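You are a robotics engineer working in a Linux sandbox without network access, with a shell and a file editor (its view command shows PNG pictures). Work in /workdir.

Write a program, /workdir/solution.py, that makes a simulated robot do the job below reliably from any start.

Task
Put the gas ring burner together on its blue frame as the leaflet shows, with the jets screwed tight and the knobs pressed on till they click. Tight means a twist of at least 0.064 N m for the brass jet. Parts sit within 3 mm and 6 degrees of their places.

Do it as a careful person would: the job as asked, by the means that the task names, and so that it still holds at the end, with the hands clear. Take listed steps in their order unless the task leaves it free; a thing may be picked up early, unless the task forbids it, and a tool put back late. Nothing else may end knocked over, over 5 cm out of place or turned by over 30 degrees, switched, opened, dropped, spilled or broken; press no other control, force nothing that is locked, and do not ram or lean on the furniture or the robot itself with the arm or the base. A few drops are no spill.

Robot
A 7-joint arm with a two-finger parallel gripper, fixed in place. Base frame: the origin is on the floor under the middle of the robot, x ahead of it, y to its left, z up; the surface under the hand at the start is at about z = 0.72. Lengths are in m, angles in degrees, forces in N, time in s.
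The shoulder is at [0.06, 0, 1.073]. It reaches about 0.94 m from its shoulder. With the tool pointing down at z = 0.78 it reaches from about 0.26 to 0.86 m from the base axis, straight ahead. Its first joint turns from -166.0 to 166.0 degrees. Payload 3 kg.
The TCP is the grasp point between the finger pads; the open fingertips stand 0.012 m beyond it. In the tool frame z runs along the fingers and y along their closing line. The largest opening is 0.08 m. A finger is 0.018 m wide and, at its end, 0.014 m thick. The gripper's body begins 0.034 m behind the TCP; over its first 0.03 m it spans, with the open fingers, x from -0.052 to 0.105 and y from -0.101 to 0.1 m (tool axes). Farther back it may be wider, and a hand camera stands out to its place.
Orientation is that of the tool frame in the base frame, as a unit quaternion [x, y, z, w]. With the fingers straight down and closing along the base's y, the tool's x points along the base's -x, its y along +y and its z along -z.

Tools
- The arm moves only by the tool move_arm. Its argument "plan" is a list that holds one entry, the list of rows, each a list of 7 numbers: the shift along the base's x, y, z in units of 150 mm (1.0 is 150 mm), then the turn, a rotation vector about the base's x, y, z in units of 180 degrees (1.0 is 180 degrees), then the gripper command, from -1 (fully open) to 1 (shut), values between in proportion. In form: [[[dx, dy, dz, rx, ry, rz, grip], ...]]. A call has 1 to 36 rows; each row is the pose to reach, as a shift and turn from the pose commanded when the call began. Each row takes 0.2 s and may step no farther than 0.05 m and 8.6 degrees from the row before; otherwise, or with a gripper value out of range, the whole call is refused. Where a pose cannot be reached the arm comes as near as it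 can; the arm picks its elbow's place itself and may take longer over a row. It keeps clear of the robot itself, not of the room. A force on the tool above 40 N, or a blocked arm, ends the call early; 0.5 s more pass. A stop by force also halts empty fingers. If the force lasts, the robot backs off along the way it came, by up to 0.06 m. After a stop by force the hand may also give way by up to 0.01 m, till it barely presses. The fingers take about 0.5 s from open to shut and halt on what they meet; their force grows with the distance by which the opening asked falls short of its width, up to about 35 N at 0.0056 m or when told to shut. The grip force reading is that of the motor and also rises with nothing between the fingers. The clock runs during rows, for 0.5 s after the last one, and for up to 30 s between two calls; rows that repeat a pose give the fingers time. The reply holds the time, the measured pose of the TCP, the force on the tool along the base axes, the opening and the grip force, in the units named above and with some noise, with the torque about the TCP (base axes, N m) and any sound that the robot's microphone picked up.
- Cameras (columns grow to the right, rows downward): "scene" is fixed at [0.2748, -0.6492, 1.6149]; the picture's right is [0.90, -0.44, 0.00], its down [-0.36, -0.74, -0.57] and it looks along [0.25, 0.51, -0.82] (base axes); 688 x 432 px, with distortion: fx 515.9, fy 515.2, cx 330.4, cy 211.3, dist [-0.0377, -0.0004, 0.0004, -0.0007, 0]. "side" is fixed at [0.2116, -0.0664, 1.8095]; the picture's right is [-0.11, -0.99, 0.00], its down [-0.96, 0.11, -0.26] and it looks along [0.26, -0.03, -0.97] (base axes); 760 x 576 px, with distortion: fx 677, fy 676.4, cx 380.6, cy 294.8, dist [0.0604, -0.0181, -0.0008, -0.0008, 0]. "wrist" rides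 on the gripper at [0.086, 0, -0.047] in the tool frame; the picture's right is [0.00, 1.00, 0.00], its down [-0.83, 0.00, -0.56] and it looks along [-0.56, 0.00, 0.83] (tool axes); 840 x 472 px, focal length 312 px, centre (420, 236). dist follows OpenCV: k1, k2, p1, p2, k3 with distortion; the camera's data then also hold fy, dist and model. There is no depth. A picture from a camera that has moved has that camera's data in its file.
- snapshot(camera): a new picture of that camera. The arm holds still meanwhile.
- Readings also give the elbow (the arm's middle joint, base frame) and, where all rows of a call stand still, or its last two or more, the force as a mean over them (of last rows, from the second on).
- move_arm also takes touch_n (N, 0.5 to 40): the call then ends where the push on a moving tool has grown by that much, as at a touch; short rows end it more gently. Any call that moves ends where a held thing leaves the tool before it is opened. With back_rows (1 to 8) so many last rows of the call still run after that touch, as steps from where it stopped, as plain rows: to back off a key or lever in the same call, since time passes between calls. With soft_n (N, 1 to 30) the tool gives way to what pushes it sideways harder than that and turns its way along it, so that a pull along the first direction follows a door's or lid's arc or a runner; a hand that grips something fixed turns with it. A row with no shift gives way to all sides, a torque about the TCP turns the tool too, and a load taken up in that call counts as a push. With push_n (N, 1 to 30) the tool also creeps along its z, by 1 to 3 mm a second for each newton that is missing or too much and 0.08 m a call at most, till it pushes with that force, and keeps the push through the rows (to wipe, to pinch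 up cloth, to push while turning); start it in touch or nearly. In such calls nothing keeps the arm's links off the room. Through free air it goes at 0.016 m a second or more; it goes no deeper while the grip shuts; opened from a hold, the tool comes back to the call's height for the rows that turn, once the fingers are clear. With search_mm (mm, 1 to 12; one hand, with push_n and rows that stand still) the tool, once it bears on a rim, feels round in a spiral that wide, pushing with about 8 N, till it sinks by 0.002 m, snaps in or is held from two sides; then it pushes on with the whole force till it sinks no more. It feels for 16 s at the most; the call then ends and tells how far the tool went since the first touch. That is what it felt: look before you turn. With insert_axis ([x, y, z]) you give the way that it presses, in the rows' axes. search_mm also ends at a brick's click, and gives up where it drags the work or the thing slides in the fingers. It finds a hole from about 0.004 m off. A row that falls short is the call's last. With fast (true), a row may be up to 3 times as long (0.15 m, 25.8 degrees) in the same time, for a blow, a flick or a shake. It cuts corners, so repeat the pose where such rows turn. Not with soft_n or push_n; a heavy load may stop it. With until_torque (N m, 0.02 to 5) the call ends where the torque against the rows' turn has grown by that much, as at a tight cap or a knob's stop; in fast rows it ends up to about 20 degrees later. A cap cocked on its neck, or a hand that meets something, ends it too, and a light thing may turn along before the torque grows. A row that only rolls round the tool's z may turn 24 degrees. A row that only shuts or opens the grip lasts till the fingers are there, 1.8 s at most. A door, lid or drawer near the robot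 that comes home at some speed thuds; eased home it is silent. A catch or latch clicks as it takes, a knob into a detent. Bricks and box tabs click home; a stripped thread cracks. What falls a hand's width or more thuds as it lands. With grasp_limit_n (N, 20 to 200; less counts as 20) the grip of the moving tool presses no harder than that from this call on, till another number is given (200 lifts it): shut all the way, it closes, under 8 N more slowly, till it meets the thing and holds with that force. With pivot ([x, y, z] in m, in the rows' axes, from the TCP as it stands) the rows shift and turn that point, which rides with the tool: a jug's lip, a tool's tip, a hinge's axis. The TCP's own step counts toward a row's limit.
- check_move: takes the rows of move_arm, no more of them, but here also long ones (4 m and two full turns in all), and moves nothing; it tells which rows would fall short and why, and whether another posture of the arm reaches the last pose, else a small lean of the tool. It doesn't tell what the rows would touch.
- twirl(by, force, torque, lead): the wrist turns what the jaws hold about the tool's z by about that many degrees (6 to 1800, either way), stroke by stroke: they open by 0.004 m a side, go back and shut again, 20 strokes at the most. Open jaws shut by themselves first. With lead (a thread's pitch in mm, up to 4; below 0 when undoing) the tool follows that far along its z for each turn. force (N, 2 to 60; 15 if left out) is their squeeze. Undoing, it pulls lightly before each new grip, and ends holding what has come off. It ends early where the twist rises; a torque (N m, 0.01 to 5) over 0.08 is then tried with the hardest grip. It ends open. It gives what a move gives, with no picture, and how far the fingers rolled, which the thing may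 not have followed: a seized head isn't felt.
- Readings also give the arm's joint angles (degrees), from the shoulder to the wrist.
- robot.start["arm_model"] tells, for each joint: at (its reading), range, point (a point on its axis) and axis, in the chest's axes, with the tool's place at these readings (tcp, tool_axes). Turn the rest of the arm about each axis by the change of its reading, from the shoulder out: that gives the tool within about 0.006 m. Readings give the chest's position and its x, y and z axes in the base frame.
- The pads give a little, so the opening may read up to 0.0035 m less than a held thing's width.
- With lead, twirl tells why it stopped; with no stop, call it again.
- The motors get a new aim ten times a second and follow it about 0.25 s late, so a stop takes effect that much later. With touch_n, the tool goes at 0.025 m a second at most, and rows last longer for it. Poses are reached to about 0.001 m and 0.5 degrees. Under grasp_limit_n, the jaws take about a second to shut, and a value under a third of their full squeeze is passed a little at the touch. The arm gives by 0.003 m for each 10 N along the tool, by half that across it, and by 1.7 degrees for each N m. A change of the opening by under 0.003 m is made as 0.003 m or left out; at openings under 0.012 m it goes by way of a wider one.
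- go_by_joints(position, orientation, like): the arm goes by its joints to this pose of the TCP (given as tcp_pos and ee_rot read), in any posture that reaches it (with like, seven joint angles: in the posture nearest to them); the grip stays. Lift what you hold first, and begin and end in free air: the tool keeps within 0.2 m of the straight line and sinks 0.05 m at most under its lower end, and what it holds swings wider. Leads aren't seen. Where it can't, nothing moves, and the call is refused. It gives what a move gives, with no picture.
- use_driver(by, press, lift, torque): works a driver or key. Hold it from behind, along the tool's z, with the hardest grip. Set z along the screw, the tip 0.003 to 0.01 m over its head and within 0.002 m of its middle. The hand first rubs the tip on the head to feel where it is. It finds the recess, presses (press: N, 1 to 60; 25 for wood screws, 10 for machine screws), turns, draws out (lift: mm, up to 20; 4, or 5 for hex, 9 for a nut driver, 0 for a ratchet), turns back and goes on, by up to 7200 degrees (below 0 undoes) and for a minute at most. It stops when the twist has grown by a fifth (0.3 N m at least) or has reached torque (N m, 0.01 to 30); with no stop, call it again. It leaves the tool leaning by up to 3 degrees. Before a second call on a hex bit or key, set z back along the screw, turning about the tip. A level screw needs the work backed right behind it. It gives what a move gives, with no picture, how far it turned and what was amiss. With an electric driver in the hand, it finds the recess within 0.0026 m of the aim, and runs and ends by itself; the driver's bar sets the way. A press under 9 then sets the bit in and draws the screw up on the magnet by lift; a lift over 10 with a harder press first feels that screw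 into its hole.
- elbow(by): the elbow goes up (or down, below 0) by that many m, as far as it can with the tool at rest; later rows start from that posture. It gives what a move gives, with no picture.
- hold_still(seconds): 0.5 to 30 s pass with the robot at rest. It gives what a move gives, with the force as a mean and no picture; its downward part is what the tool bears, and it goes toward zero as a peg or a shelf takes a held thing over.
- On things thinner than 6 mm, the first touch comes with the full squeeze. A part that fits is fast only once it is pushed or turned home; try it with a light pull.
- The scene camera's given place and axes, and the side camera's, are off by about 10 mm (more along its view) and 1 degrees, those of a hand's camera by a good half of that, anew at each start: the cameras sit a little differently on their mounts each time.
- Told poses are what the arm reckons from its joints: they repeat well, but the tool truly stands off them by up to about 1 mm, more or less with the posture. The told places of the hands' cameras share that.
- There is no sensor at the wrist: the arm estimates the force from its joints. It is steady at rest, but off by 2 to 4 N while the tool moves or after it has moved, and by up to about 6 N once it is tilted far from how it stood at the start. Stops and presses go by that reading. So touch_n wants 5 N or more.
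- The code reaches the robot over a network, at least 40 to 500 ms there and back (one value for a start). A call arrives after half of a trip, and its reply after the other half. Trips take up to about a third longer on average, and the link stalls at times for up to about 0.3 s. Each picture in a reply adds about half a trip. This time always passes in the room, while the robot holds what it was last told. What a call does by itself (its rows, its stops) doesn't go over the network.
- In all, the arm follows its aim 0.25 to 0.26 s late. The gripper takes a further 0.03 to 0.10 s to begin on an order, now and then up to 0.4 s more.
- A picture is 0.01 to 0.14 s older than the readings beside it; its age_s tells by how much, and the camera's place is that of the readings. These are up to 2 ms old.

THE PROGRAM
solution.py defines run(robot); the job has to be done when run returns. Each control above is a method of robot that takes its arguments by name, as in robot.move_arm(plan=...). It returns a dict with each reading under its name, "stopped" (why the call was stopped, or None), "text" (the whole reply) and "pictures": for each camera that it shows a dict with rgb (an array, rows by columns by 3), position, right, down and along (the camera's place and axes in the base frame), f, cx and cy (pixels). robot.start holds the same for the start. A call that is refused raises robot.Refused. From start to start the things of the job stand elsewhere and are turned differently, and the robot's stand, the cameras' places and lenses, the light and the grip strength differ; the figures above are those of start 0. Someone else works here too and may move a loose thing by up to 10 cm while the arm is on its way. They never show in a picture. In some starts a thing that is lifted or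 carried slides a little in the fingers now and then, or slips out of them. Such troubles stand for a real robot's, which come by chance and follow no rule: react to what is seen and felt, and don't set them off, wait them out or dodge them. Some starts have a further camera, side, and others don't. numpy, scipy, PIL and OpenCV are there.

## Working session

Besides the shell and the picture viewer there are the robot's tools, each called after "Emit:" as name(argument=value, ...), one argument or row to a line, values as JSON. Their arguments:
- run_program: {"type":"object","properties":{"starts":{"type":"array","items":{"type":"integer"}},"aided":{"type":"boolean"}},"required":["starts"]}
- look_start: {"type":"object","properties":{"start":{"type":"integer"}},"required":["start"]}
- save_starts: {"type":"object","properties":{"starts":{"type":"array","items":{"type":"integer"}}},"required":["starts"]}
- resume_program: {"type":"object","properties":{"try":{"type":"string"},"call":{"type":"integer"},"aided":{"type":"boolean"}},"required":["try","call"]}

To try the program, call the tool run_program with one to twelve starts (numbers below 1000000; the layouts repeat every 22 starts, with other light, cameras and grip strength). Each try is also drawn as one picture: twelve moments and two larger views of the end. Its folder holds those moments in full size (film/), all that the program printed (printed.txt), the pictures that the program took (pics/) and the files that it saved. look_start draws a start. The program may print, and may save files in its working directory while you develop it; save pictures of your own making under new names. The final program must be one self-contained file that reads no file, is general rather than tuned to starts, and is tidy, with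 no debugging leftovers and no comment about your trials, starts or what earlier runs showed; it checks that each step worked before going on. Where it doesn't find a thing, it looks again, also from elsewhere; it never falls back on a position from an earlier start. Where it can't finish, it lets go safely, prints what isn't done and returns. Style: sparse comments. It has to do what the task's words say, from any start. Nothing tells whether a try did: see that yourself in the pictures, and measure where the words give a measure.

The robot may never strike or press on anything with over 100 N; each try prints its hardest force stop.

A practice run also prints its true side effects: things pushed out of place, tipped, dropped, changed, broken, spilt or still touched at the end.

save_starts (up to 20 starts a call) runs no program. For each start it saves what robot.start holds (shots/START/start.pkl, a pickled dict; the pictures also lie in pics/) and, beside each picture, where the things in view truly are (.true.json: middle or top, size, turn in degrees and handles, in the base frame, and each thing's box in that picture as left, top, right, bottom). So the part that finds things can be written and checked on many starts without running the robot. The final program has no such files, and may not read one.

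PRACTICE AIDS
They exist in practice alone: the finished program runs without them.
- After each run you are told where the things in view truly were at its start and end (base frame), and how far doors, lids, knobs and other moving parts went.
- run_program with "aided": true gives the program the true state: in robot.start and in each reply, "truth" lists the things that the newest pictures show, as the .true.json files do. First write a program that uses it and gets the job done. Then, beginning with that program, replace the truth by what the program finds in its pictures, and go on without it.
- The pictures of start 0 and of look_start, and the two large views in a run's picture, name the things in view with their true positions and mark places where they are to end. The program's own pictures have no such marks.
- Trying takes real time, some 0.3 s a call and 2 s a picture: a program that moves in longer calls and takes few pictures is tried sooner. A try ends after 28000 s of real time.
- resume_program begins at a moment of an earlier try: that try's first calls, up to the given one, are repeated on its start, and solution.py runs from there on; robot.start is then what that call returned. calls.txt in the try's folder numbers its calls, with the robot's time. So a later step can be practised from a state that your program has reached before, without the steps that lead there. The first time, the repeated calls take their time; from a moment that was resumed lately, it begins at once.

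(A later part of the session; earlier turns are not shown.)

Emit:
run_program(
  starts=[18,40,33,34,35,37,38,39,42,43],
  aided=true,
)

```text
start 18: the program ran to its end; ended at 1570 s after 512 calls; force stops 0; side effects: none; picture: runs/022_start18/film.png
truly, at the start (base frame, m): air sleeve middle [0.39, -0.103, 0.738], turned 33.0 degrees; air sleeve middle [0.421, -0.318, 0.738], turned -90.0 degrees; air sleeve middle [0.581, -0.355, 0.738], turned 122.0 degrees; outer burner ring middle [0.578, 0.083, 0.732], turned -90.0 degrees; inner burner head middle [0.729, 0.05, 0.732], turned 87.0 degrees; large brass crown middle [0.475, 0.308, 0.728], turned 66.0 degrees; small brass crown middle [0.903, 0.111, 0.728], turned 131.0 degrees; pan support middle [0.667, -0.3, 0.768], turned 0.0 degrees; pan support middle [0.667, -0.344, 0.768], turned 0.0 degrees; pan support middle [0.668, -0.388, 0.768], turned 0.0 degrees; pan support middle [0.668, -0.432, 0.768], turned 0.0 degrees; brass jet middle [0.752, -0.312, 0.727], turned 159.0 degrees; brass jet middle [0.389, -0.173, 0.727], turned -27.0 degrees; brass jet middle [0.535, -0.346, 0.727], turned -151.0 degrees; red valve knob middle [0.827, 0.095, 0.731], turned -2.0 degrees; red valve knob middle [0.378, 0.107, 0.731], turned -161.0 degrees
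truly, at the end (base frame, m): air sleeve middle [0.65, -0.13, 0.76], turned 45.0 degrees; air sleeve middle [0.65, -0.193, 0.76], turned -105.0 degrees; air sleeve middle [0.649, -0.067, 0.76], turned 137.0 degrees; outer burner ring middle [0.649, -0.13, 0.781], turned -89.0 degrees; inner burner head middle [0.649, -0.13, 0.781], turned -104.0 degrees; large brass crown middle [0.649, -0.13, 0.795], turned 21.0 degrees; small brass crown middle [0.65, -0.13, 0.795], turned -4.0 degrees; pan support middle [0.707, -0.072, 0.783], turned 45.0 degrees; pan support middle [0.708, -0.188, 0.783], turned -45.0 degrees; pan support middle [0.591, -0.072, 0.783], turned 135.0 degrees; pan support middle [0.592, -0.188, 0.783], turned -135.0 degrees; brass jet middle [0.649, -0.067, 0.757], turned -22.0 degrees; brass jet middle [0.649, -0.13, 0.757], turned 172.0 degrees; brass jet middle [0.649, -0.193, 0.757], turned -60.0 degrees; red valve knob middle [0.52, -0.094, 0.765], turned 58.0 degrees; red valve knob middle [0.52, -0.166, 0.765], turned 170.0 degrees
UNWOUND [-12. -15.   0. 139.   0.  56.   0.] [ 0.5   -0.093  1.05 ] None
MOVED #165 brass jet [[0.752, -0.312, 0.727]] -> [0.755, -0.287, 0.727] 90
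Trying again: the inner head does not go in
Trying again: the arm was stopped: stopped in row 10: the held thing left the tool; the commanded pose is now the measured one
MOVED #336 inner burner head [[0.658, 0.116, 0.747]] -> [0.615, 0.128, 0.732] 0
Trying again: the inner head is not where it was
Trying again: the pan support did not come up: stopped in row 5: the held thing left the tool; the commanded pose is now the measured one
The burner is assembled.

start 40: the program ran to its end; ended at 1273 s after 422 calls; force stops 0; side effects: none; picture: runs/022_start40/film.png
truly, at the start (base frame, m): air sleeve middle [0.39, -0.103, 0.738], turned 33.0 degrees; air sleeve middle [0.421, -0.318, 0.738], turned -90.0 degrees; air sleeve middle [0.581, -0.356, 0.738], turned 122.0 degrees; outer burner ring middle [0.578, 0.083, 0.732], turned -90.0 degrees; inner burner head middle [0.729, 0.049, 0.732], turned 87.0 degrees; large brass crown middle [0.476, 0.307, 0.728], turned 66.0 degrees; small brass crown middle [0.903, 0.111, 0.728], turned 131.0 degrees; pan support middle [0.667, -0.3, 0.768], turned 0.0 degrees; pan support middle [0.667, -0.344, 0.768], turned 0.0 degrees; pan support middle [0.667, -0.388, 0.768], turned 0.0 degrees; pan support middle [0.668, -0.432, 0.768], turned 0.0 degrees; brass jet middle [0.752, -0.312, 0.727], turned 159.0 degrees; brass jet middle [0.389, -0.173, 0.727], turned -27.0 degrees; brass jet middle [0.535, -0.347, 0.727], turned -151.0 degrees; red valve knob middle [0.827, 0.094, 0.731], turned -2.0 degrees; red valve knob middle [0.378, 0.107, 0.731], turned -161.0 degrees
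truly, at the end (base frame, m): air sleeve middle [0.649, -0.13, 0.76], turned 34.0 degrees; air sleeve middle [0.65, -0.193, 0.76], turned -105.0 degrees; air sleeve middle [0.648, -0.067, 0.76], turned 138.0 degrees; outer burner ring middle [0.648, -0.13, 0.781], turned -89.0 degrees; inner burner head middle [0.649, -0.13, 0.781], turned 58.0 degrees; large brass crown middle [0.648, -0.129, 0.795], turned 21.0 degrees; small brass crown middle [0.65, -0.129, 0.795], turned -4.0 degrees; pan support middle [0.706, -0.071, 0.783], turned 46.0 degrees; pan support middle [0.708, -0.187, 0.783], turned -44.0 degrees; pan support middle [0.591, -0.072, 0.783], turned 136.0 degrees; pan support middle [0.592, -0.189, 0.783], turned -135.0 degrees; brass jet middle [0.648, -0.067, 0.757], turned -8.0 degrees; brass jet middle [0.649, -0.13, 0.757], turned 170.0 degrees; brass jet middle [0.65, -0.193, 0.757], turned -60.0 degrees; red valve knob middle [0.52, -0.095, 0.765], turned 60.0 degrees; red valve knob middle [0.52, -0.167, 0.765], turned 140.0 degrees
UNWOUND [-11. -15.  -1. 139.  -0.  57.   0.] [ 0.501 -0.091  1.05 ] None
MOVED #163 brass jet [[0.752, -0.312, 0.727]] -> [0.754, -0.288, 0.727] 90
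The burner is assembled.

start 33: the program ran to its end; ended at 1144 s after 393 calls; force stops 0; side effects: none; picture: runs/022_start33/film.png
truly, at the start (base frame, m): air sleeve middle [0.374, -0.497, 0.738], turned 177.0 degrees; air sleeve middle [0.627, -0.433, 0.738], turned -42.0 degrees; air sleeve middle [0.539, -0.486, 0.738], turned 122.0 degrees; outer burner ring middle [0.572, 0.026, 0.732], turned -88.0 degrees; inner burner head middle [0.722, -0.009, 0.732], turned 85.0 degrees; large brass crown middle [0.633, 0.265, 0.728], turned -163.0 degrees; small brass crown middle [0.73, 0.071, 0.728], turned 74.0 degrees; pan support middle [0.712, -0.366, 0.768], turned -3.0 degrees; pan support middle [0.71, -0.41, 0.768], turned -3.0 degrees; pan support middle [0.707, -0.454, 0.768], turned -3.0 degrees; pan support middle [0.705, -0.498, 0.768], turned -3.0 degrees; brass jet middle [0.527, -0.321, 0.727], turned -169.0 degrees; brass jet middle [0.561, -0.388, 0.727], turned 5.0 degrees; brass jet middle [0.416, -0.273, 0.727], turned -121.0 degrees; red valve knob middle [0.391, -0.055, 0.731], turned -176.0 degrees; red valve knob middle [0.5, 0.161, 0.731], turned -166.0 degrees
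truly, at the end (base frame, m): air sleeve middle [0.65, -0.179, 0.76], turned -138.0 degrees; air sleeve middle [0.649, -0.116, 0.76], turned -43.0 degrees; air sleeve middle [0.649, -0.242, 0.76], turned 152.0 degrees; outer burner ring middle [0.649, -0.179, 0.781], turned -90.0 degrees; inner burner head middle [0.649, -0.179, 0.781], turned 71.0 degrees; large brass crown middle [0.649, -0.18, 0.795], turned 152.0 degrees; small brass crown middle [0.65, -0.179, 0.795], turned 44.0 degrees; pan support middle [0.707, -0.122, 0.783], turned 45.0 degrees; pan support middle [0.708, -0.237, 0.783], turned -45.0 degrees; pan support middle [0.591, -0.121, 0.783], turned 135.0 degrees; pan support middle [0.592, -0.237, 0.783], turned -135.0 degrees; brass jet middle [0.65, -0.243, 0.757], turned -23.0 degrees; brass jet middle [0.649, -0.117, 0.757], turned 172.0 degrees; brass jet middle [0.649, -0.18, 0.757], turned -22.0 degrees; red valve knob middle [0.521, -0.216, 0.765], turned 154.0 degrees; red valve knob middle [0.52, -0.144, 0.765], turned 165.0 degrees
UNWOUND [-17. -16.   0. 139.   0.  56.  -0.] [ 0.491 -0.129  1.05 ] None
The burner is assembled.

start 34: the program ran to its end; ended at 1268 s after 432 calls; force stops 0; side effects: none; picture: runs/022_start34/film.png
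truly, at the start (base frame, m): air sleeve middle [0.426, -0.429, 0.738], turned 152.0 degrees; air sleeve middle [0.535, -0.439, 0.738], turned 44.0 degrees; air sleeve middle [0.425, -0.181, 0.738], turned 157.0 degrees; outer burner ring middle [0.576, 0.126, 0.732], turned -77.0 degrees; inner burner head middle [0.723, 0.054, 0.732], turned 101.0 degrees; large brass crown middle [0.576, 0.347, 0.728], turned 156.0 degrees; small brass crown middle [0.855, 0.218, 0.728], turned -22.0 degrees; pan support middle [0.636, -0.302, 0.768], turned 8.0 degrees; pan support middle [0.642, -0.346, 0.768], turned 8.0 degrees; pan support middle [0.648, -0.39, 0.768], turned 8.0 degrees; pan support middle [0.653, -0.433, 0.768], turned 8.0 degrees; brass jet middle [0.461, -0.069, 0.727], turned -154.0 degrees; brass jet middle [0.419, -0.228, 0.727], turned -169.0 degrees; brass jet middle [0.409, -0.321, 0.727], turned 68.0 degrees; red valve knob middle [0.335, 0.005, 0.731], turned -104.0 degrees; red valve knob middle [0.791, 0.128, 0.731], turned 73.0 degrees
truly, at the end (base frame, m): air sleeve middle [0.65, -0.193, 0.76], turned -147.0 degrees; air sleeve middle [0.65, -0.066, 0.76], turned 90.0 degrees; air sleeve middle [0.65, -0.13, 0.76], turned 158.0 degrees; outer burner ring middle [0.65, -0.13, 0.781], turned -90.0 degrees; inner burner head middle [0.65, -0.13, 0.781], turned 71.0 degrees; large brass crown middle [0.649, -0.13, 0.795], turned 111.0 degrees; small brass crown middle [0.65, -0.129, 0.795], turned -52.0 degrees; pan support middle [0.708, -0.072, 0.783], turned 45.0 degrees; pan support middle [0.708, -0.187, 0.783], turned -45.0 degrees; pan support middle [0.592, -0.071, 0.783], turned 135.0 degrees; pan support middle [0.592, -0.188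, 0.783], turned -135.0 degrees; brass jet middle [0.65, -0.067, 0.757], turned -9.0 degrees; brass jet middle [0.65, -0.13, 0.757], turned -9.0 degrees; brass jet middle [0.65, -0.193, 0.757], turned 0.0 degrees; red valve knob middle [0.521, -0.166, 0.765], turned 135.0 degrees; red valve knob middle [0.521, -0.094, 0.765], turned -2.0 degrees
UNWOUND [-12. -15.   0. 139.   0.  57.   0.] [ 0.5   -0.092  1.05 ] None
The burner is assembled.

start 35: the program ran to its end; ended at 1091 s after 394 calls; force stops 0; side effects: none; picture: runs/022_start35/film.png
truly, at the start (base frame, m): air sleeve middle [0.817, -0.223, 0.738], turned 104.0 degrees; air sleeve middle [0.688, -0.071, 0.738], turned -104.0 degrees; air sleeve middle [0.4, -0.017, 0.738], turned -43.0 degrees; outer burner ring middle [0.59, 0.278, 0.732], turned -90.0 degrees; inner burner head middle [0.728, 0.237, 0.732], turned 87.0 degrees; large brass crown middle [0.674, 0.489, 0.728], turned -23.0 degrees; small brass crown middle [0.798, 0.336, 0.729], turned 110.0 degrees; pan support middle [0.635, -0.136, 0.768], turned -4.0 degrees; pan support middle [0.632, -0.18, 0.768], turned -4.0 degrees; pan support middle [0.629, -0.224, 0.768], turned -4.0 degrees; pan support middle [0.626, -0.268, 0.768], turned -4.0 degrees; brass jet middle [0.44, -0.109, 0.727], turned -23.0 degrees; brass jet middle [0.436, -0.27, 0.727], turned -109.0 degrees; brass jet middle [0.434, 0.147, 0.727], turned 178.0 degrees; red valve knob middle [0.464, 0.406, 0.731], turned -100.0 degrees; red valve knob middle [0.401, 0.366, 0.731], turned 66.0 degrees
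truly, at the end (base frame, m): air sleeve middle [0.65, 0.132, 0.76], turned 105.0 degrees; air sleeve middle [0.65, 0.006, 0.76], turned -104.0 degrees; air sleeve middle [0.65, 0.069, 0.76], turned -27.0 degrees; outer burner ring middle [0.649, 0.069, 0.781], turned -90.0 degrees; inner burner head middle [0.651, 0.069, 0.781], turned 87.0 degrees; large brass crown middle [0.649, 0.07, 0.795], turned -53.0 degrees; small brass crown middle [0.65, 0.069, 0.795], turned 155.0 degrees; pan support middle [0.708, 0.127, 0.783], turned 46.0 degrees; pan support middle [0.708, 0.012, 0.783], turned -45.0 degrees; pan support middle [0.591, 0.128, 0.783], turned 136.0 degrees; pan support middle [0.592, 0.011, 0.783], turned -135.0 degrees; brass jet middle [0.65, 0.069, 0.757], turned -114.0 degrees; brass jet middle [0.649, 0.132, 0.757], turned 7.0 degrees; brass jet middle [0.65, 0.006, 0.757], turned -127.0 degrees; red valve knob middle [0.52, 0.105, 0.765], turned -145.0 degrees; red valve knob middle [0.521, 0.033, 0.765], turned 21.0 degrees
UNWOUND [  9. -15.  -0. 139.  -0.  57.   0.] [0.504 0.07  1.051] None
The burner is assembled.

start 37: the program ran to its end; ended at 1194 s after 442 calls; force stops 1, the hardest at 42 N; side effects: none; picture: runs/022_start37/film.png
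truly, at the start (base frame, m): air sleeve middle [0.801, -0.292, 0.738], turned 143.0 degrees; air sleeve middle [0.541, -0.23, 0.738], turned 144.0 degrees; air sleeve middle [0.784, -0.222, 0.738], turned 54.0 degrees; outer burner ring middle [0.409, 0.29, 0.732], turned 167.0 degrees; inner burner head middle [0.689, 0.227, 0.732], turned 68.0 degrees; large brass crown middle [0.72, 0.509, 0.728], turned 1.0 degrees; small brass crown middle [0.584, 0.309, 0.728], turned 172.0 degrees; pan support middle [0.652, -0.087, 0.768], turned -13.0 degrees; pan support middle [0.643, -0.13, 0.768], turned -13.0 degrees; pan support middle [0.633, -0.173, 0.768], turned -13.0 degrees; pan support middle [0.623, -0.216, 0.768], turned -13.0 degrees; brass jet middle [0.44, 0.05, 0.727], turned -128.0 degrees; brass jet middle [0.451, -0.037, 0.727], turned -143.0 degrees; brass jet middle [0.422, -0.153, 0.727], turned -42.0 degrees; red valve knob middle [0.633, 0.381, 0.731], turned -177.0 degrees; red valve knob middle [0.38, 0.504, 0.731], turned -95.0 degrees
truly, at the end (base frame, m): air sleeve middle [0.649, 0.133, 0.76], turned 172.0 degrees; air sleeve middle [0.649, 0.07, 0.76], turned -67.0 degrees; air sleeve middle [0.65, 0.007, 0.76], turned 98.0 degrees; outer burner ring middle [0.649, 0.069, 0.781], turned 90.0 degrees; inner burner head middle [0.65, 0.07, 0.781], turned 69.0 degrees; large brass crown middle [0.649, 0.07, 0.795], turned -55.0 degrees; small brass crown middle [0.65, 0.071, 0.795], turned 157.0 degrees; pan support middle [0.592, 0.128, 0.783], turned 135.0 degrees; pan support middle [0.708, 0.128, 0.783], turned 45.0 degrees; pan support middle [0.707, 0.012, 0.783], turned -45.0 degrees; pan support middle [0.592, 0.012, 0.783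], turned -135.0 degrees; brass jet middle [0.65, 0.133, 0.757], turned 7.0 degrees; brass jet middle [0.65, 0.007, 0.757], turned 21.0 degrees; brass jet middle [0.65, 0.07, 0.757], turned -172.0 degrees; red valve knob middle [0.521, 0.106, 0.765], turned 138.0 degrees; red valve knob middle [0.521, 0.034, 0.765], turned -149.0 degrees
UNWOUND [  8. -15.   0. 139.  -0.  56.   0.] [0.505 0.068 1.05 ] None
The burner is assembled.

start 38: the program ran to its end; ended at 1161 s after 440 calls; force stops 0; side effects: none; picture: runs/022_start38/film.png
truly, at the start (base frame, m): air sleeve middle [0.54, -0.471, 0.738], turned 126.0 degrees; air sleeve middle [0.554, -0.318, 0.738], turned -82.0 degrees; air sleeve middle [0.74, -0.41, 0.738], turned 152.0 degrees; outer burner ring middle [0.582, 0.089, 0.732], turned -91.0 degrees; inner burner head middle [0.408, 0.091, 0.732], turned -29.0 degrees; large brass crown middle [0.731, 0.31, 0.728], turned -106.0 degrees; small brass crown middle [0.822, 0.136, 0.728], turned -133.0 degrees; pan support middle [0.642, -0.289, 0.768], turned 0.0 degrees; pan support middle [0.642, -0.333, 0.768], turned 0.0 degrees; pan support middle [0.642, -0.377, 0.768], turned 0.0 degrees; pan support middle [0.642, -0.421, 0.768], turned 0.0 degrees; brass jet middle [0.423, -0.326, 0.727], turned -29.0 degrees; brass jet middle [0.48, -0.403, 0.727], turned -134.0 degrees; brass jet middle [0.755, -0.481, 0.727], turned 168.0 degrees; red valve knob middle [0.726, 0.138, 0.731], turned -113.0 degrees; red valve knob middle [0.519, 0.379, 0.731], turned -39.0 degrees
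truly, at the end (base frame, m): air sleeve middle [0.648, -0.193, 0.76], turned 171.0 degrees; air sleeve middle [0.649, -0.13, 0.76], turned -68.0 degrees; air sleeve middle [0.649, -0.067, 0.76], turned 16.0 degrees; outer burner ring middle [0.649, -0.129, 0.781], turned -90.0 degrees; inner burner head middle [0.65, -0.129, 0.781], turned -43.0 degrees; large brass crown middle [0.649, -0.131, 0.795], turned -151.0 degrees; small brass crown middle [0.649, -0.13, 0.795], turned -42.0 degrees; pan support middle [0.707, -0.073, 0.783], turned 45.0 degrees; pan support middle [0.707, -0.188, 0.783], turned -45.0 degrees; pan support middle [0.591, -0.072, 0.783], turned 135.0 degrees; pan support middle [0.591, -0.188, 0.783], turned -135.0 degrees; brass jet middle [0.648, -0.193, 0.757], turned 8.0 degrees; brass jet middle [0.649, -0.067, 0.757], turned -8.0 degrees; red valve knob middle [0.52, -0.094, 0.765], turned -128.0 degrees; red valve knob middle [0.52, -0.166, 0.765], turned -132.0 degrees; burner frame middle [0.625, -0.13, 0.743], turned -90.0 degrees
UNWOUND [-12. -15.  -0. 139.   0.  56.  -0.] [ 0.5   -0.094  1.05 ] None
MOVED #25 brass jet [[0.423, -0.326, 0.727]] -> [0.46, -0.292, 0.727] 90
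Trying again: the jet is not where it was
The burner is assembled.

start 39: the program ran to its end; ended at 1390 s after 477 calls; force stops 0; side effects: none; picture: runs/022_start39/film.png
truly, at the start (base frame, m): air sleeve middle [0.45, 0.109, 0.738], turned -98.0 degrees; air sleeve middle [0.614, 0.044, 0.738], turned 84.0 degrees; air sleeve middle [0.732, 0.109, 0.738], turned -6.0 degrees; outer burner ring middle [0.406, 0.51, 0.732], turned -48.0 degrees; inner burner head middle [0.3, 0.264, 0.732], turned -107.0 degrees; large brass crown middle [0.366, 0.779, 0.728], turned -19.0 degrees; small brass crown middle [0.493, 0.684, 0.728], turned -39.0 degrees; pan support middle [0.707, 0.322, 0.768], turned 37.0 degrees; pan support middle [0.733, 0.287, 0.768], turned 37.0 degrees; pan support middle [0.76, 0.252, 0.768], turned 37.0 degrees; pan support middle [0.786, 0.217, 0.768], turned 37.0 degrees; brass jet middle [0.34, 0.345, 0.727], turned -180.0 degrees; brass jet middle [0.436, 0.274, 0.727], turned -81.0 degrees; brass jet middle [0.514, 0.174, 0.727], turned 63.0 degrees; red valve knob middle [0.165, 0.516, 0.731], turned 164.0 degrees; red valve knob middle [0.253, 0.615, 0.731], turned -127.0 degrees
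truly, at the end (base frame, m): air sleeve middle [0.587, 0.403, 0.76], turned -68.0 degrees; air sleeve middle [0.631, 0.358, 0.76], turned 69.0 degrees; air sleeve middle [0.542, 0.447, 0.76], turned 23.0 degrees; outer burner ring middle [0.586, 0.403, 0.781], turned -45.0 degrees; inner burner head middle [0.587, 0.403, 0.781], turned 76.0 degrees; large brass crown middle [0.586, 0.402, 0.795], turned -49.0 degrees; small brass crown middle [0.587, 0.402, 0.795], turned -69.0 degrees; pan support middle [0.587, 0.485, 0.783], turned 90.0 degrees; pan support middle [0.669, 0.403, 0.783], turned 0.0 degrees; pan support middle [0.505, 0.403, 0.783], turned -180.0 degrees; pan support middle [0.587, 0.32, 0.783], turned -90.0 degrees; brass jet middle [0.587, 0.403, 0.757], turned 36.0 degrees; brass jet middle [0.631, 0.358, 0.757], turned -12.0 degrees; brass jet middle [0.542, 0.447, 0.757], turned -144.0 degrees; red valve knob middle [0.521, 0.286, 0.765], turned 119.0 degrees; red valve knob middle [0.47, 0.337, 0.765], turned -158.0 degrees
UNWOUND [ 38. -15.   0. 139.  -0.  57.  -0.] [0.413 0.279 1.05 ] None
Trying again: the arm was stopped: stopped in row 9: the held thing left the tool; the commanded pose is now the measured one
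MOVED #322 inner burner head [[0.341, 0.488, 0.74]] -> [0.352, 0.504, 0.732] 0
Trying again: the inner head is not where it was
The burner is assembled.

start 42: the program ran to its end; ended at 1275 s after 450 calls; force stops 0; side effects: none; picture: runs/022_start42/film.png
truly, at the start (base frame, m): air sleeve middle [0.362, -0.306, 0.738], turned 4.0 degrees; air sleeve middle [0.493, -0.31, 0.738], turned -145.0 degrees; air sleeve middle [0.339, -0.171, 0.738], turned -122.0 degrees; outer burner ring middle [0.573, 0.092, 0.732], turned -89.0 degrees; inner burner head middle [0.716, 0.064, 0.732], turned 167.0 degrees; large brass crown middle [0.748, 0.303, 0.728], turned -95.0 degrees; small brass crown middle [0.53, 0.269, 0.728], turned 165.0 degrees; pan support middle [0.638, -0.289, 0.768], turned -13.0 degrees; pan support middle [0.628, -0.332, 0.768], turned -13.0 degrees; pan support middle [0.618, -0.375, 0.768], turned -13.0 degrees; pan support middle [0.609, -0.418, 0.768], turned -13.0 degrees; brass jet middle [0.46, -0.049, 0.727], turned 180.0 degrees; brass jet middle [0.483, -0.433, 0.727], turned -157.0 degrees; brass jet middle [0.464, -0.175, 0.727], turned -167.0 degrees; red valve knob middle [0.437, 0.103, 0.731], turned -69.0 degrees; red valve knob middle [0.337, 0.257, 0.731], turned -168.0 degrees
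truly, at the end (base frame, m): air sleeve middle [0.649, -0.192, 0.76], turned 64.0 degrees; air sleeve middle [0.65, -0.066, 0.76], turned -120.0 degrees; air sleeve middle [0.65, -0.13, 0.76], turned -105.0 degrees; outer burner ring middle [0.649, -0.13, 0.781], turned -91.0 degrees; inner burner head middle [0.649, -0.13, 0.781], turned 137.0 degrees; large brass crown middle [0.649, -0.131, 0.795], turned -139.0 degrees; small brass crown middle [0.65, -0.13, 0.795], turned 126.0 degrees; pan support middle [0.707, -0.071, 0.783], turned 45.0 degrees; pan support middle [0.707, -0.188, 0.783], turned -45.0 degrees; pan support middle [0.592, -0.072, 0.783], turned 135.0 degrees; pan support middle [0.592, -0.187, 0.783], turned -135.0 degrees; brass jet middle [0.649, -0.129, 0.757], turned -9.0 degrees; brass jet middle [0.65, -0.066, 0.757], turned -9.0 degrees; brass jet middle [0.649, -0.192, 0.757], turned 7.0 degrees; red valve knob middle [0.52, -0.093, 0.765], turned -87.0 degrees; red valve knob middle [0.52, -0.165, 0.765], turned 148.0 degrees
UNWOUND [-12. -16.  -0. 139.   0.  57.  -0.] [ 0.5   -0.093  1.051] None
MOVED #314 small brass crown [[0.53, 0.269, 0.728]] -> [0.471, 0.206, 0.729] 0
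Trying again: the small crown is not where it was
The burner is assembled.

start 43: the program ran to its end; ended at 1145 s after 410 calls; force stops 0; side effects: none; picture: runs/022_start43/film.png
truly, at the start (base frame, m): air sleeve middle [0.507, 0.134, 0.738], turned -137.0 degrees; air sleeve middle [0.744, 0.175, 0.738], turned -23.0 degrees; air sleeve middle [0.652, 0.094, 0.738], turned -87.0 degrees; outer burner ring middle [0.399, 0.531, 0.732], turned -49.0 degrees; inner burner head middle [0.524, 0.611, 0.732], turned 6.0 degrees; large brass crown middle [0.322, 0.819, 0.728], turned -92.0 degrees; small brass crown middle [0.451, 0.708, 0.728], turned -8.0 degrees; pan support middle [0.755, 0.287, 0.768], turned 48.0 degrees; pan support middle [0.787, 0.257, 0.768], turned 48.0 degrees; pan support middle [0.819, 0.228, 0.768], turned 48.0 degrees; pan support middle [0.852, 0.198, 0.768], turned 48.0 degrees; brass jet middle [0.564, 0.205, 0.727], turned -136.0 degrees; brass jet middle [0.699, 0.227, 0.727], turned -39.0 degrees; brass jet middle [0.629, 0.142, 0.727], turned -109.0 degrees; red valve knob middle [0.31, 0.377, 0.731], turned 166.0 degrees; red valve knob middle [0.284, 0.607, 0.731], turned 32.0 degrees
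truly, at the end (base frame, m): air sleeve middle [0.621, 0.436, 0.76], turned -106.0 degrees; air sleeve middle [0.577, 0.481, 0.76], turned -9.0 degrees; air sleeve middle [0.665, 0.391, 0.76], turned -57.0 degrees; outer burner ring middle [0.621, 0.437, 0.781], turned -46.0 degrees; inner burner head middle [0.621, 0.436, 0.781], turned -9.0 degrees; large brass crown middle [0.62, 0.436, 0.795], turned -152.0 degrees; small brass crown middle [0.621, 0.436, 0.795], turned -24.0 degrees; pan support middle [0.621, 0.518, 0.783], turned 90.0 degrees; pan support middle [0.703, 0.435, 0.783], turned 0.0 degrees; pan support middle [0.539, 0.437, 0.783], turned 179.0 degrees; pan support middle [0.621, 0.354, 0.783], turned -90.0 degrees; brass jet middle [0.621, 0.436, 0.757], turned 22.0 degrees; brass jet middle [0.577, 0.48, 0.757], turned 37.0 degrees; brass jet middle [0.665, 0.391, 0.757], turned 35.0 degrees; red valve knob middle [0.554, 0.319, 0.765], turned 151.0 degrees; red valve knob middle [0.504, 0.371, 0.765], turned 1.0 degrees
UNWOUND [ 39. -16.  -0. 139.  -0.  56.   0.] [0.411 0.282 1.051] None
The burner is assembled.
```

```bash
cd /workdir && rm -rf src_v5 && cp -r src src_v5 && sed -n '/\] inner head/,/\] small crown/p' runs/022_start18/log.txt | cut -c1-230; echo; sed -n '/\] inner head/,/\] small crown/p' runs/022_start39/log.txt | cut -c1-230; echo; grep -B4 -A8 'did not come up' runs/022_start18/log.txt | cut -c1-200
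```

```text
[1002 s, call 288] inner head
  inspect inner head [-0.9 -0.6  0. ] share 1.00 n 182 err 0.33 pic 290 TRUE [ 1.7  0.8 -0.1] tilt 0/0
  close [0.5 0.4 0. ] 1.00 232 sight 8.3 pic 292 TRUE [ 1.   0.7 -0.1] tilt 0/0
  shut 55.0 of 56.0 tilt 0 roll 0 grip 36.5 off [0.6 0.1 0.9]
  held [-0.5  0.   0.4] 0.23/0.56 [ 0.3 -1.8 -1.8] 0.38/0.51 [ 0.5 -2.  -1.9] 0.41/0.46 [-0.6  0.8  4.6] 0.43/0.57 [-1.2  4.8 -2.9] 0.47/0.45 pic 297 TRUE [ 1.3 -0.  -0.1] tilt 0/0
  frame [-0.76 -0.47 -0.21] 0.82/0.23 336 [-0.79  0.94  0.35] 0.81/0.20 332 
  down 2.9 True [0.2 0.3 1. ]
  ~300 ['the tool went since the first touch: [0.0002, 0.0024, 0.0003]']
  search #300 F [-0.3, -1.2, 0.4] op 0.0546 ['mean force: [0.25, 0.07, 7.38]', 'the tool went since the first touch: [0.0002, 0.0024, 0.0003]', 'stopped in row 3: it sank and bears again, or is held from two sides; the commanded p
  felt 3.3 [1.2 2.5 3.3]
  held [ 1.3  0.1 -0.2] 0.29/0.52 [-0.1 -3.4  0.5] 0.29/0.61 [ 2.2 -1.6 -5.1] 0.48/0.47 [-1.5  4.8  4.3] 0.52/0.53 [-1.7  4.9  4.1] 0.52/0.50 pic 303 TRUE [ 1.1  0.8 -3.1] tilt 1/0
  frame [0.45 0.12 0.08] 0.81/0.24 339 [0.49 0.22 0.12] 0.81/0.22 338 
  down 3.1 True [-0.8 -0.6  1.7]
  ~306 ['the tool went since the first touch: [-0.0013, 0.0, 0.0]']
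  search #306 F [-0.9, 1.0, 5.8] op 0.0546 ['mean force: [-0.07, 0.74, 7.28]', 'the tool went since the first touch: [-0.0013, 0.0, 0.0]']
  felt 3.0 [-0.9 -0.7  3. ]
Trying again: the inner head does not go in
Trying again: the arm was stopped: stopped in row 10: the held thing left the tool; the commanded pose is now the measured one
  hint inner head [0.647 0.002 0.726] 3.0
   best share 0.90
  hunted inner head [0.659 0.002 0.732] low 0.0 0.90/0.24 n 268 pic 320 TRUE [117.1 -67.1  62.9] tilt 0/180
  frame [0.19 0.25 0.2 ] 0.93/0.51 996 [0.18 0.42 0.29] 0.93/0.51 990 
  placed outer ring [ 0.6  0.3 -0.3] 0.74 549 pic 324 TRUE [ 1.   0.4 -0.1] tilt 0/0 yaw 1
[1110 s, call 324] inner head
  inspect inner head [0.1 0.3 0. ] share 0.80 n 136 err 0.28 pic 326 TRUE [-122.7  -57.2   62.9] tilt 0/180
  close [-0.1  0.   0. ] 0.87 188 sight 7.5 pic 328 TRUE [-123.2  -56.1   62.9] tilt 0/180
  shut 31.6 of 32.0 tilt 55 roll 0 grip 36.6 off [1.3 1.2 3.1]
  held [-0.2 -0.3 -1.2] 0.99/0.36 [-0.4 -0.9 -0.1] 0.98/0.25 [-0.4 -0.7 -0.6] 0.97/0.23 [-0.1  7.4  1.7] 0.19/0.60 [-0.   8.6 -1. ] 0.20/0.64 pic 333 TRUE [0.6 0.2 0.7] tilt 90/90
MOVED #336 inner burner head [[0.658, 0.116, 0.747]] -> [0.615, 0.128, 0.732] 0
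  inspect inner head [-0.3 -0.6  0. ] share 0.00 n 0 err inf pic 339 TRUE [-45.9  -1.5 -16.2] tilt 0/90
  again 0.00
Trying again: the inner head is not where it was
  hint inner head [0.602 0.125 0.726] 3.0
   best share 1.00
  hunted inner head [0.615 0.127 0.732] low 0.0 1.00/0.32 n 357 pic 353 TRUE [-0.4  0.6 -0.1] tilt 0/0
  frame [ 0.05  0.08 -0.05] 0.96/0.44 1029 [ 0.06  0.07 -0.05] 0.96/0.44 1031 
  placed outer ring [ 0.7  0.2 -0.4] 0.74 566 pic 357 TRUE [ 0.9  0.3 -0.1] tilt 0/0 yaw 1
[1217 s, call 357] inner head
  inspect inner head [-0.2  0.1  0. ] share 1.00 n 180 err 0.17 pic 360 TRUE [ 0.7  0.2 -0.1] tilt 0/0
  close [-0.  -0.3  0. ] 1.00 234 sight 8.3 pic 362 TRUE [ 0.9  0.4 -0.1] tilt 0/0
  shut 55.4 of 56.0 tilt 0 roll 0 grip 36.7 off [0.2 0.3 0.3]
  held [0.2 0.  0. ] 0.26/0.39 [ 0.7 -1.3 -3. ] 0.44/0.54 [ 1.3 -1.8 -2.7] 0.45/0.51 [-1.1  1.8  0. ] 0.66/0.49 [-1.1  5.1 -3. ] 0.47/0.34 pic 367 TRUE [ 0.2  0.8 -0. ] tilt 0/0
  frame [-0.15 -0.23 -0.1 ] 0.82/0.32 340 [-0.19  0.52  0.21] 0.81/0.19 335 
  down -1.9 False [-1.7 -1.9  3.2]
  frame [0.16 0.12 0.08] 0.90/0.41 345 [0.16 0.16 0.1 ] 0.90/0.40 343 
  placed inner head [-1.1 -0.5  0. ] 0.97 187 pic 372 TRUE [-1.3 -0.2 -0.1] tilt 0/0
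[1248 s, call 372] small crown

[958 s, call 290] inner head
  inspect inner head [0.4 0.5 0. ] share 1.00 n 187 err 0.17 pic 292 TRUE [-0.5 -0.3 -0.1] tilt 0/0
  close [-0.3 -0.1  0. ] 1.00 240 sight 8.8 pic 294 TRUE [-0.3 -0.6 -0.1] tilt 0/0
  shut 55.6 of 56.0 tilt 0 roll 0 grip 36.2 off [ 0.4 -0.6  0.2]
  ~298 ['heard: thud']
Trying again: the arm was stopped: stopped in row 9: the held thing left the tool; the commanded pose is now the measured one
  hint inner head [0.326 0.329 0.726] 3.0
   best share 1.00
  hunted inner head [0.332 0.341 0.732] low 0.0 1.00/0.23 n 333 pic 310 TRUE [-13.3 -81.3  29.9] tilt 0/180
[1003 s, call 310] inner head
  inspect inner head [-0.1  0.5  0. ] share 0.98 n 173 err 0.32 pic 312 TRUE [-49.7  66.2  29.9] tilt 0/180
  close [-0.3  0.2  0. ] 0.81 213 sight 10.0 pic 314 TRUE [-50.6  65.7  29.9] tilt 0/180
  shut 55.3 of 56.0 tilt -25 roll 0 grip 36.3 off [ 0.3 -0.  -0.4]
  held [-0.3 -0.1 -0.4] 0.57/0.47 [-0.4 -0.7 -0.4] 0.64/0.33 [-0.4 -0.6 -0.5] 0.63/0.30 [-0.4 -0.6 -0.5] 0.63/0.32 [-0.4 -0.6 -0.5] 0.63/0.30 pic 319 TRUE [-0.4  0.5  0.3] tilt 96/95
MOVED #322 inner burner head [[0.341, 0.488, 0.74]] -> [0.352, 0.504, 0.732] 0
  inspect inner head [0.3 0.4 0. ] share 0.02 n 4 err 0.39 pic 324 TRUE [ 39.5   1.  -16.2] tilt 0/90
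  again 0.04
Trying again: the inner head is not where it was
  hint inner head [0.348 0.494 0.726] 3.0
   best share 1.00
  hunted inner head [0.352 0.504 0.732] low 0.0 1.00/0.17 n 368 pic 338 TRUE [ 0.  -0.2 -0.1] tilt 0/0
  frame [ 0.33 -0.21 -0.18] 0.97/0.38 1074 [ 0.37 -0.25 -0.21] 0.97/0.38 1073 
  placed outer ring [-0.2  0.4  0.2] 0.78 599 pic 342 TRUE [ 0.4  0.9 -0.1] tilt 0/0 yaw 0
[1111 s, call 342] inner head
  inspect inner head [-0.1  0.2  0. ] share 1.00 n 189 err 0.15 pic 344 TRUE [-0.3 -0.1 -0.1] tilt 0/0
  close [0.1 0.2 0. ] 1.00 240 sight 8.7 pic 346 TRUE [-0.5 -0.  -0.1] tilt 0/0
  shut 55.6 of 56.0 tilt 0 roll 0 grip 36.4 off [0.1 0.1 0.2]
  held [-0.2 -0.1 -0.4] 0.52/0.45 [ 0.1 -0.5 -0.1] 0.56/0.44 [ 1.  -1.3  0.9] 0.59/0.48 [-1.   1.3  2.7] 0.56/0.47 [-0.3  5.2 -0.9] 0.21/0.59 pic 351 TRUE [-0.2  0.2  0.6] tilt 1/0
  frame [ 0.   -0.21 -0.03] 0.95/0.47 306 [ 0.01 -0.22 -0.03] 0.95/0.47 305 
  down -0.2 True [ 0.5 -0.2  1.6]
  frame [0.08 0.21 0.02] 0.96/0.37 266 [0.07 0.22 0.03] 0.96/0.38 267 
  placed inner head [-0.3  0.   0.3] 0.99 168 pic 356 TRUE [-0.5  1.  -0.1] tilt 0/0
[1138 s, call 356] small crown

[1320 s, call 402] pan support
  inspect pan support [-0.   0.1  0. ] share 0.75 n 95 err 0.44 pic 404 TRUE [ 0.6  0.3 -0.1] tilt 0/0 yaw -1
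  close [-0.3  0.1  0. ] 0.75 124 sight 7.4 pic 406 TRUE [ 0.8  0.2 -0.1] tilt 0/0 yaw -0
  shut 8.2 of 8.0 tilt 0 roll 0 grip 36.9 off [ 0.4 -0.1 -0.2]
Trying again: the pan support did not come up: stopped in row 5: the held thing left the tool; the commanded pose is now the measured one
  hint pan support [ 0.686 -0.301  0.747] 2.8
   best share 0.78
  hunted pan support [ 0.685 -0.301  0.768] low 7.8 0.78/0.37 n 354 pic 421 TRUE [-0.3  0.6  0.1] tilt 0/0 yaw 0
[1365 s, call 421] pan support
  inspect pan support [0.2 0.1 0. ] share 0.75 n 91 err 0.43 pic 423 TRUE [0.4 0.3 0.1] tilt 0/0 yaw 0
  close [0.2 0.  0. ] 0.82 137 sight 7.4 pic 425 TRUE [0.2 0.2 0.1] tilt 0/0 yaw 0
  shut 8.2 of 8.0 tilt 0 roll 0 grip 37.3 off [-0.2  0.4 -0.2]
  held [ 0.1 -0.1 -0.1] 0.90/0.45 [ 0.5 -0.4  0.1] 0.90/0.28 [ 1.  -0.6  0.4] 0.89/0.24 [ 0.7 -0.5  0.1] 0.89/0.24 [0.1 8.9 0.9] 0.37/0.41 pic 430 TRUE [-0.1  0.3  0.2] tilt 0/0 yaw 0
```

```bash
cd /workdir; ls; cat mk.sh; wc -l src/*.py; ls runs | tail -20
```

```text
cu.py
d1.py
d2.py
dev.py
dr.sh
e1.py
e2.py
e3.py
ed.py
f1.py
f2.py
f3.py
f4.py
fl.py
frames.pkl
g1.py
g2.py
h1.py
hu.py
inj.py
l1.py
l2.py
ld.py
lf.py
lib0.py
m1.py
m2.py
m3.py
m4.py
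m5.py
m6.py
m7.py
m8.py
mk.sh
mont.py
p1.py
p2.py
p3.py
p4.py
p4x.py
p5.py
p6.py
pics
res.py
rs.sh
runs
s1.py
shots
sm.sh
solution.py
spy.py
src
src_v1
src_v2
src_v3
src_v4
src_v5
st.py
st2.py
st3.py
start0
t1.py
t10.py
t11.py
t12.py
t13.py
t2.py
t3.py
t4.py
t5.py
t6.py
t7.py
t8.py
t9.py
t_meas.py
tort.py
tr.py
tri.py
v
x1.py
x2.py
x3.py
x4.py
x5.py
cd /workdir && cat src/*.py spy.py $1 > solution.py && python -m pyflakes solution.py 2>/dev/null; python -c "import ast;ast.parse(open('/workdir/solution.py').read())"
   104 src/a_geom.py
   140 src/b_arm.py
   195 src/c_fit.py
   201 src/d_shapes.py
   237 src/e_bench.py
    93 src/f2_maps.py
    77 src/f3_search.py
   145 src/f4_hunt.py
   222 src/f_eyes.py
   161 src/g_grasps.py
   108 src/h_survey.py
   193 src/i_handle.py
   294 src/j_job.py
  2170 total
018_start32
019_start14
020_start9
021_start14
021_start18
021_start19
021_start23
021_start24
021_start7
021_start9
022_start18
022_start33
022_start34
022_start35
022_start37
022_start38
022_start39
022_start40
022_start42
022_start43
```

```bash
cd /workdir; cat src/a_geom.py src/b_arm.py
```

```text
"""Assembles the gas ring burner on its blue frame, in the order of the leaflet."""
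import contextlib
import itertools
from collections import Counter

import cv2
import numpy as np
from scipy.ndimage import median_filter
from scipy.spatial.transform import Rotation

DEBUG = True
MM = 1e-3
TABLE = 0.72
UP = np.array([0.0, 0.0, 1.0])
DOWN = np.diag([-1.0, 1.0, -1.0])


class Trouble(Exception):
    """A step did not work out; it may be tried again."""


def rot(vec):
    return cv2.Rodrigues(np.radians(np.asarray(vec, float)))[0]


def rotvec(R):
    return Rotation.from_matrix(R).as_rotvec(degrees=True)


def rx(a):
    return rot([a, 0, 0])


def ry(a):
    return rot([0, a, 0])


def rz(a):
    return rot([0, 0, a])


def wrap(a, period=360.0):
    return (a + period / 2) % period - period / 2


def heading(v):
    return float(np.degrees(np.arctan2(v[1], v[0])))


def norm(v):
    return float(np.linalg.norm(v))


def tool(yaw, tilt=0.0):
    """Tool axes for a camera that faces `yaw`; a positive tilt lifts the camera's side."""
    return rz(yaw) @ DOWN @ ry(tilt)


class Pose:
    def __init__(self, p=(0, 0, 0), R=None):
        self.p = np.array(p, float)
        self.R = np.eye(3) if R is None else np.array(R, float)

    def __call__(self, pts):
        return np.asarray(pts, float) @ self.R.T + self.p

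    def __mul__(self, other):
        return Pose(self(other.p), self.R @ other.R)

    def inv(self):
        return Pose(-self.R.T @ self.p, self.R.T)

    def shifted(self, d):
        return Pose(self.p + d, self.R)

    def raised(self, h):
        return self.shifted(h * UP)

    def withdrawn(self, h):
        """Raised, but square to the fingers' closing line."""
        return self.shifted(h * (UP - self.R[2, 1] * self.R[:, 1]))

    @property
    def yaw(self):
        return heading(self.R[:, 0])

    @property
    def lean(self):
        return float(np.degrees(np.arccos(np.clip(self.R[2, 2], -1, 1))))


def stand(x, top):
    return Pose([x[0], x[1], top], rz(x[2]))


def lathe(*profile, at=(0, 0), n=32):
    """Corners of a convex turned shape from (radius, height) pairs in mm."""
    a = np.arange(n) * 2 * np.pi / n
    rings = [np.c_[at[0] + r * np.cos(a), at[1] + r * np.sin(a), np.full(n, z)] for r, z in profile]
    return np.vstack(rings) * MM


def block(xs, ys, zs):
    return np.array(list(itertools.product(xs, ys, zs)), float) * MM


# ---------------------------------------------------------------- the arm

class Chain:
    """The arm's kinematics, with the elbow kept upright."""

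    def __init__(self, start):
        model = start["arm_model"]
        chest = Pose(start["chest position"], np.array(start["chest axes"]).T)
        self.at, self.range = np.array(model["at"]), np.array(model["range"])
        self.points, self.axes = chest(model["point"]), np.array(model["axis"]) @ chest.R.T
        self.tcp = chest * Pose(model["tcp"], np.array(model["tool_axes"]).T)
        self.low = np.maximum(self.range[:, 0] + 4, [-360, -360, -45, 36, -95, -20, -360])
        self.high = np.minimum(self.range[:, 1] - 4, [360, 360, 45, 360, 95, 360, 360])
        self.shoulder, elbow, wrist = self.points[[0, 3, 4]]
        self.span, self.wrist = norm(elbow - self.shoulder) + norm(wrist - elbow), self.tcp.inv()(wrist)

    def spare(self, pose):
        """How much farther the arm could stretch than a tool pose needs."""
        x, y, z = (self.shoulder - pose.p) @ pose.R
        return self.span - np.hypot(np.hypot(x, y) - norm(self.wrist[:2]), z - self.wrist[2])

    def forward(self, q):
        R, p, points, axes = np.eye(3), np.zeros(3), [], []
        for point, axis, turn in zip(self.points, self.axes, q - self.at):
            points.append(R @ point + p)
            axes.append(R @ axis)
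            R = R @ rot(axis * turn)
            p = points[-1] - R @ point
        return Pose(p, R) * self.tcp, np.array(points), np.array(axes)

    def roll(self, pose):
        """About what the last joint reads at a tool pose."""
        middle, forearm = self.range[6].mean(), rz(heading(pose.p - self.shoulder)) @ ry(30)[:, 0]
        return middle + wrap(180 - heading(forearm @ pose.R) - middle)

    def solve(self, pose, near=None):
        """Joint angles for a tool pose, with the elbow high and the forearm little twisted; or None."""
        roll = self.roll(pose)
        q = np.array([heading(pose.p - self.shoulder), 20, 0, 110, 0, 50, roll] if near is None else near, float)
        for _ in range(30 if self.spare(pose) > 0 else 0):
            at, points, axes = self.forward(q)
            miss = np.r_[pose.p - at.p, 0.3 * cv2.Rodrigues(pose.R @ at.R.T)[0].ravel()]
            u, s, vt = np.linalg.svd(np.c_[np.cross(axes, at.p - points), 0.3 * axes].T)
            excess = q - np.clip(q, [-360, -360, 0, 0, 0, -360, self.low[6] + 3], [360, 360, 0, 360, 0, 360, self.high[6] - 3])
            pull = vt[6] * [0, 0, 1, 0, 0.4, 0, 40 * (excess[6] != 0)]
            drift = -vt[6] * (pull @ excess) / (pull @ vt[6] + 0.05)
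            if norm(miss) < 3e-4 and norm(drift) < 3:
                break
            step = np.degrees(s / (s * s + 1e-4) * (miss @ u) @ vt[:6]) + drift * (norm(miss) < 0.02)
            q += step * min(1, 25 / np.abs(step).max())
        else:
            return None
        return q if np.all(q > self.low) and np.all(q < self.high) else None

    def balls(self, q):
        """Middles and radii of balls that cover the elbow, the forearm and the wrist."""
        at, points, axes = self.forward(q)
        forearm = np.linspace(points[3], points[4], 6)
        middles = np.vstack([forearm, forearm[3:] + 0.075 * axes[5], at([[0, 0, -0.2], [0, 0, -0.14]])])
        return middles, np.array([0.09, 0.09, 0.085, 0.075, 0.065, 0.058, 0.06, 0.06, 0.058, 0.058, 0.05])


class Arm:
    """Moves the tool. Rows always count from the measured pose, so errors do not add up."""

    def __init__(self, robot):
        self.robot, self.chain, self.clicks = robot, Chain(robot.start), 0
        self.take(robot.start)
        self.grip = 1 - self.opening / 0.04

    def take(self, reply):
        self.reply, self.stopped = reply, reply["stopped"]
        self.pose = Pose(reply["tcp_pos"], Rotation.from_quat(reply["ee_rot"]).as_matrix())
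        self.joints = np.array(reply["joint angles"], float)
        self.opening, self.force = reply["opening"], np.array(reply["ft_force"], float)
        self.clicks += any(line.startswith("heard") and "snap" in line for line in reply["text"].splitlines())
        return not self.stopped

    def rows(self, moves, **options):
        """Runs (shift, turn) rows; True if nothing stopped them."""
        grip = float(np.clip(self.grip, -1, 1))
        plan = [[*map(float, np.divide(shift, 0.15)), *map(float, np.divide(turn, 180)), grip] for shift, turn in moves]
        return self.take(self.robot.move_arm(plan=[plan], **options))

    def follow(self, path, settle=2, **options):
        path = list(path) + [path[-1]] * settle
        origin = self.pose
        while path:
            moves = []
            while path and len(moves) < 36 and (len(moves) < 2 or norm(moves[-1][1]) < 150):
                pose = path.pop(0)
                moves.append((pose.p - origin.p, rotvec(pose.R @ origin.R.T)))
            if not self.rows(moves, **options):
                return False
            origin = pose
        return True

    def line(self, goal, step=0.03, **options):
        return self.follow(between(self.pose, goal, step), **options)

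    def shift(self, d, step=0.03, **options):
        return self.line(self.pose.shifted(d), step, **options)

    def jaws(self, opening, **options):
        self.grip = 1 - opening / 0.04
        return self.rows([(np.zeros(3), np.zeros(3))], **options)

    def rest(self, seconds=0.5):
        self.take(self.robot.hold_still(seconds=seconds))


def between(a, b, step=0.03, turn=6.5):
    """Evenly spaced poses on the straight way from a to b, without a."""
    vec = rotvec(b.R @ a.R.T)
    n = int(max(norm(b.p - a.p) / step, norm(vec) / turn)) + 1
    return [Pose(a.p + (b.p - a.p) * t, rot(vec * t) @ a.R) for t in np.arange(1, n + 1) / n]


def leaning(R):
    """The shortest turn from straight down to the tool's direction."""
    axis = np.cross(R[:, 2], UP)
    return axis * np.degrees(np.arctan2(norm(axis), -R[2, 2])) / max(norm(axis), 1e-9)


def swing(a, b, chain, step=0.03, turn=6.0):
    """Poses from a to b on an arc round the shoulder. The lean changes apart from the spin, which keeps the wrist from winding up."""
    axis = chain.shoulder
    ra, rb = norm((a.p - axis)[:2]), norm((b.p - axis)[:2])
    start = heading(a.p - axis)
    sweep = wrap(heading(b.p - axis) - start)
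    lean_a, lean_b = leaning(a.R), rz(-sweep) @ leaning(b.R)
    plumb_a, plumb_b = (rot(-leaning(p.R)) @ p.R for p in (a, b))
    spin = sweep + chain.roll(a) - chain.roll(b)
    spin += wrap(heading(plumb_b[:, 1]) - heading(plumb_a[:, 1]) - spin)
    way = np.hypot(np.radians(sweep) * max(ra, rb), np.hypot(rb - ra, b.p[2] - a.p[2]))
    n = int(max(way / step, (abs(spin) + norm(lean_b - lean_a) + abs(sweep) / 2) / turn)) + 1
    return [Pose([*(axis + rz(start + sweep * t)[:, 0] * (ra + (rb - ra) * t))[:2], a.p[2] + (b.p[2] - a.p[2]) * t],
                 rot(rz(sweep * t) @ (lean_a + (lean_b - lean_a) * t)) @ rz(spin * t) @ plumb_a) for t in np.arange(1, n + 1) / n]
```

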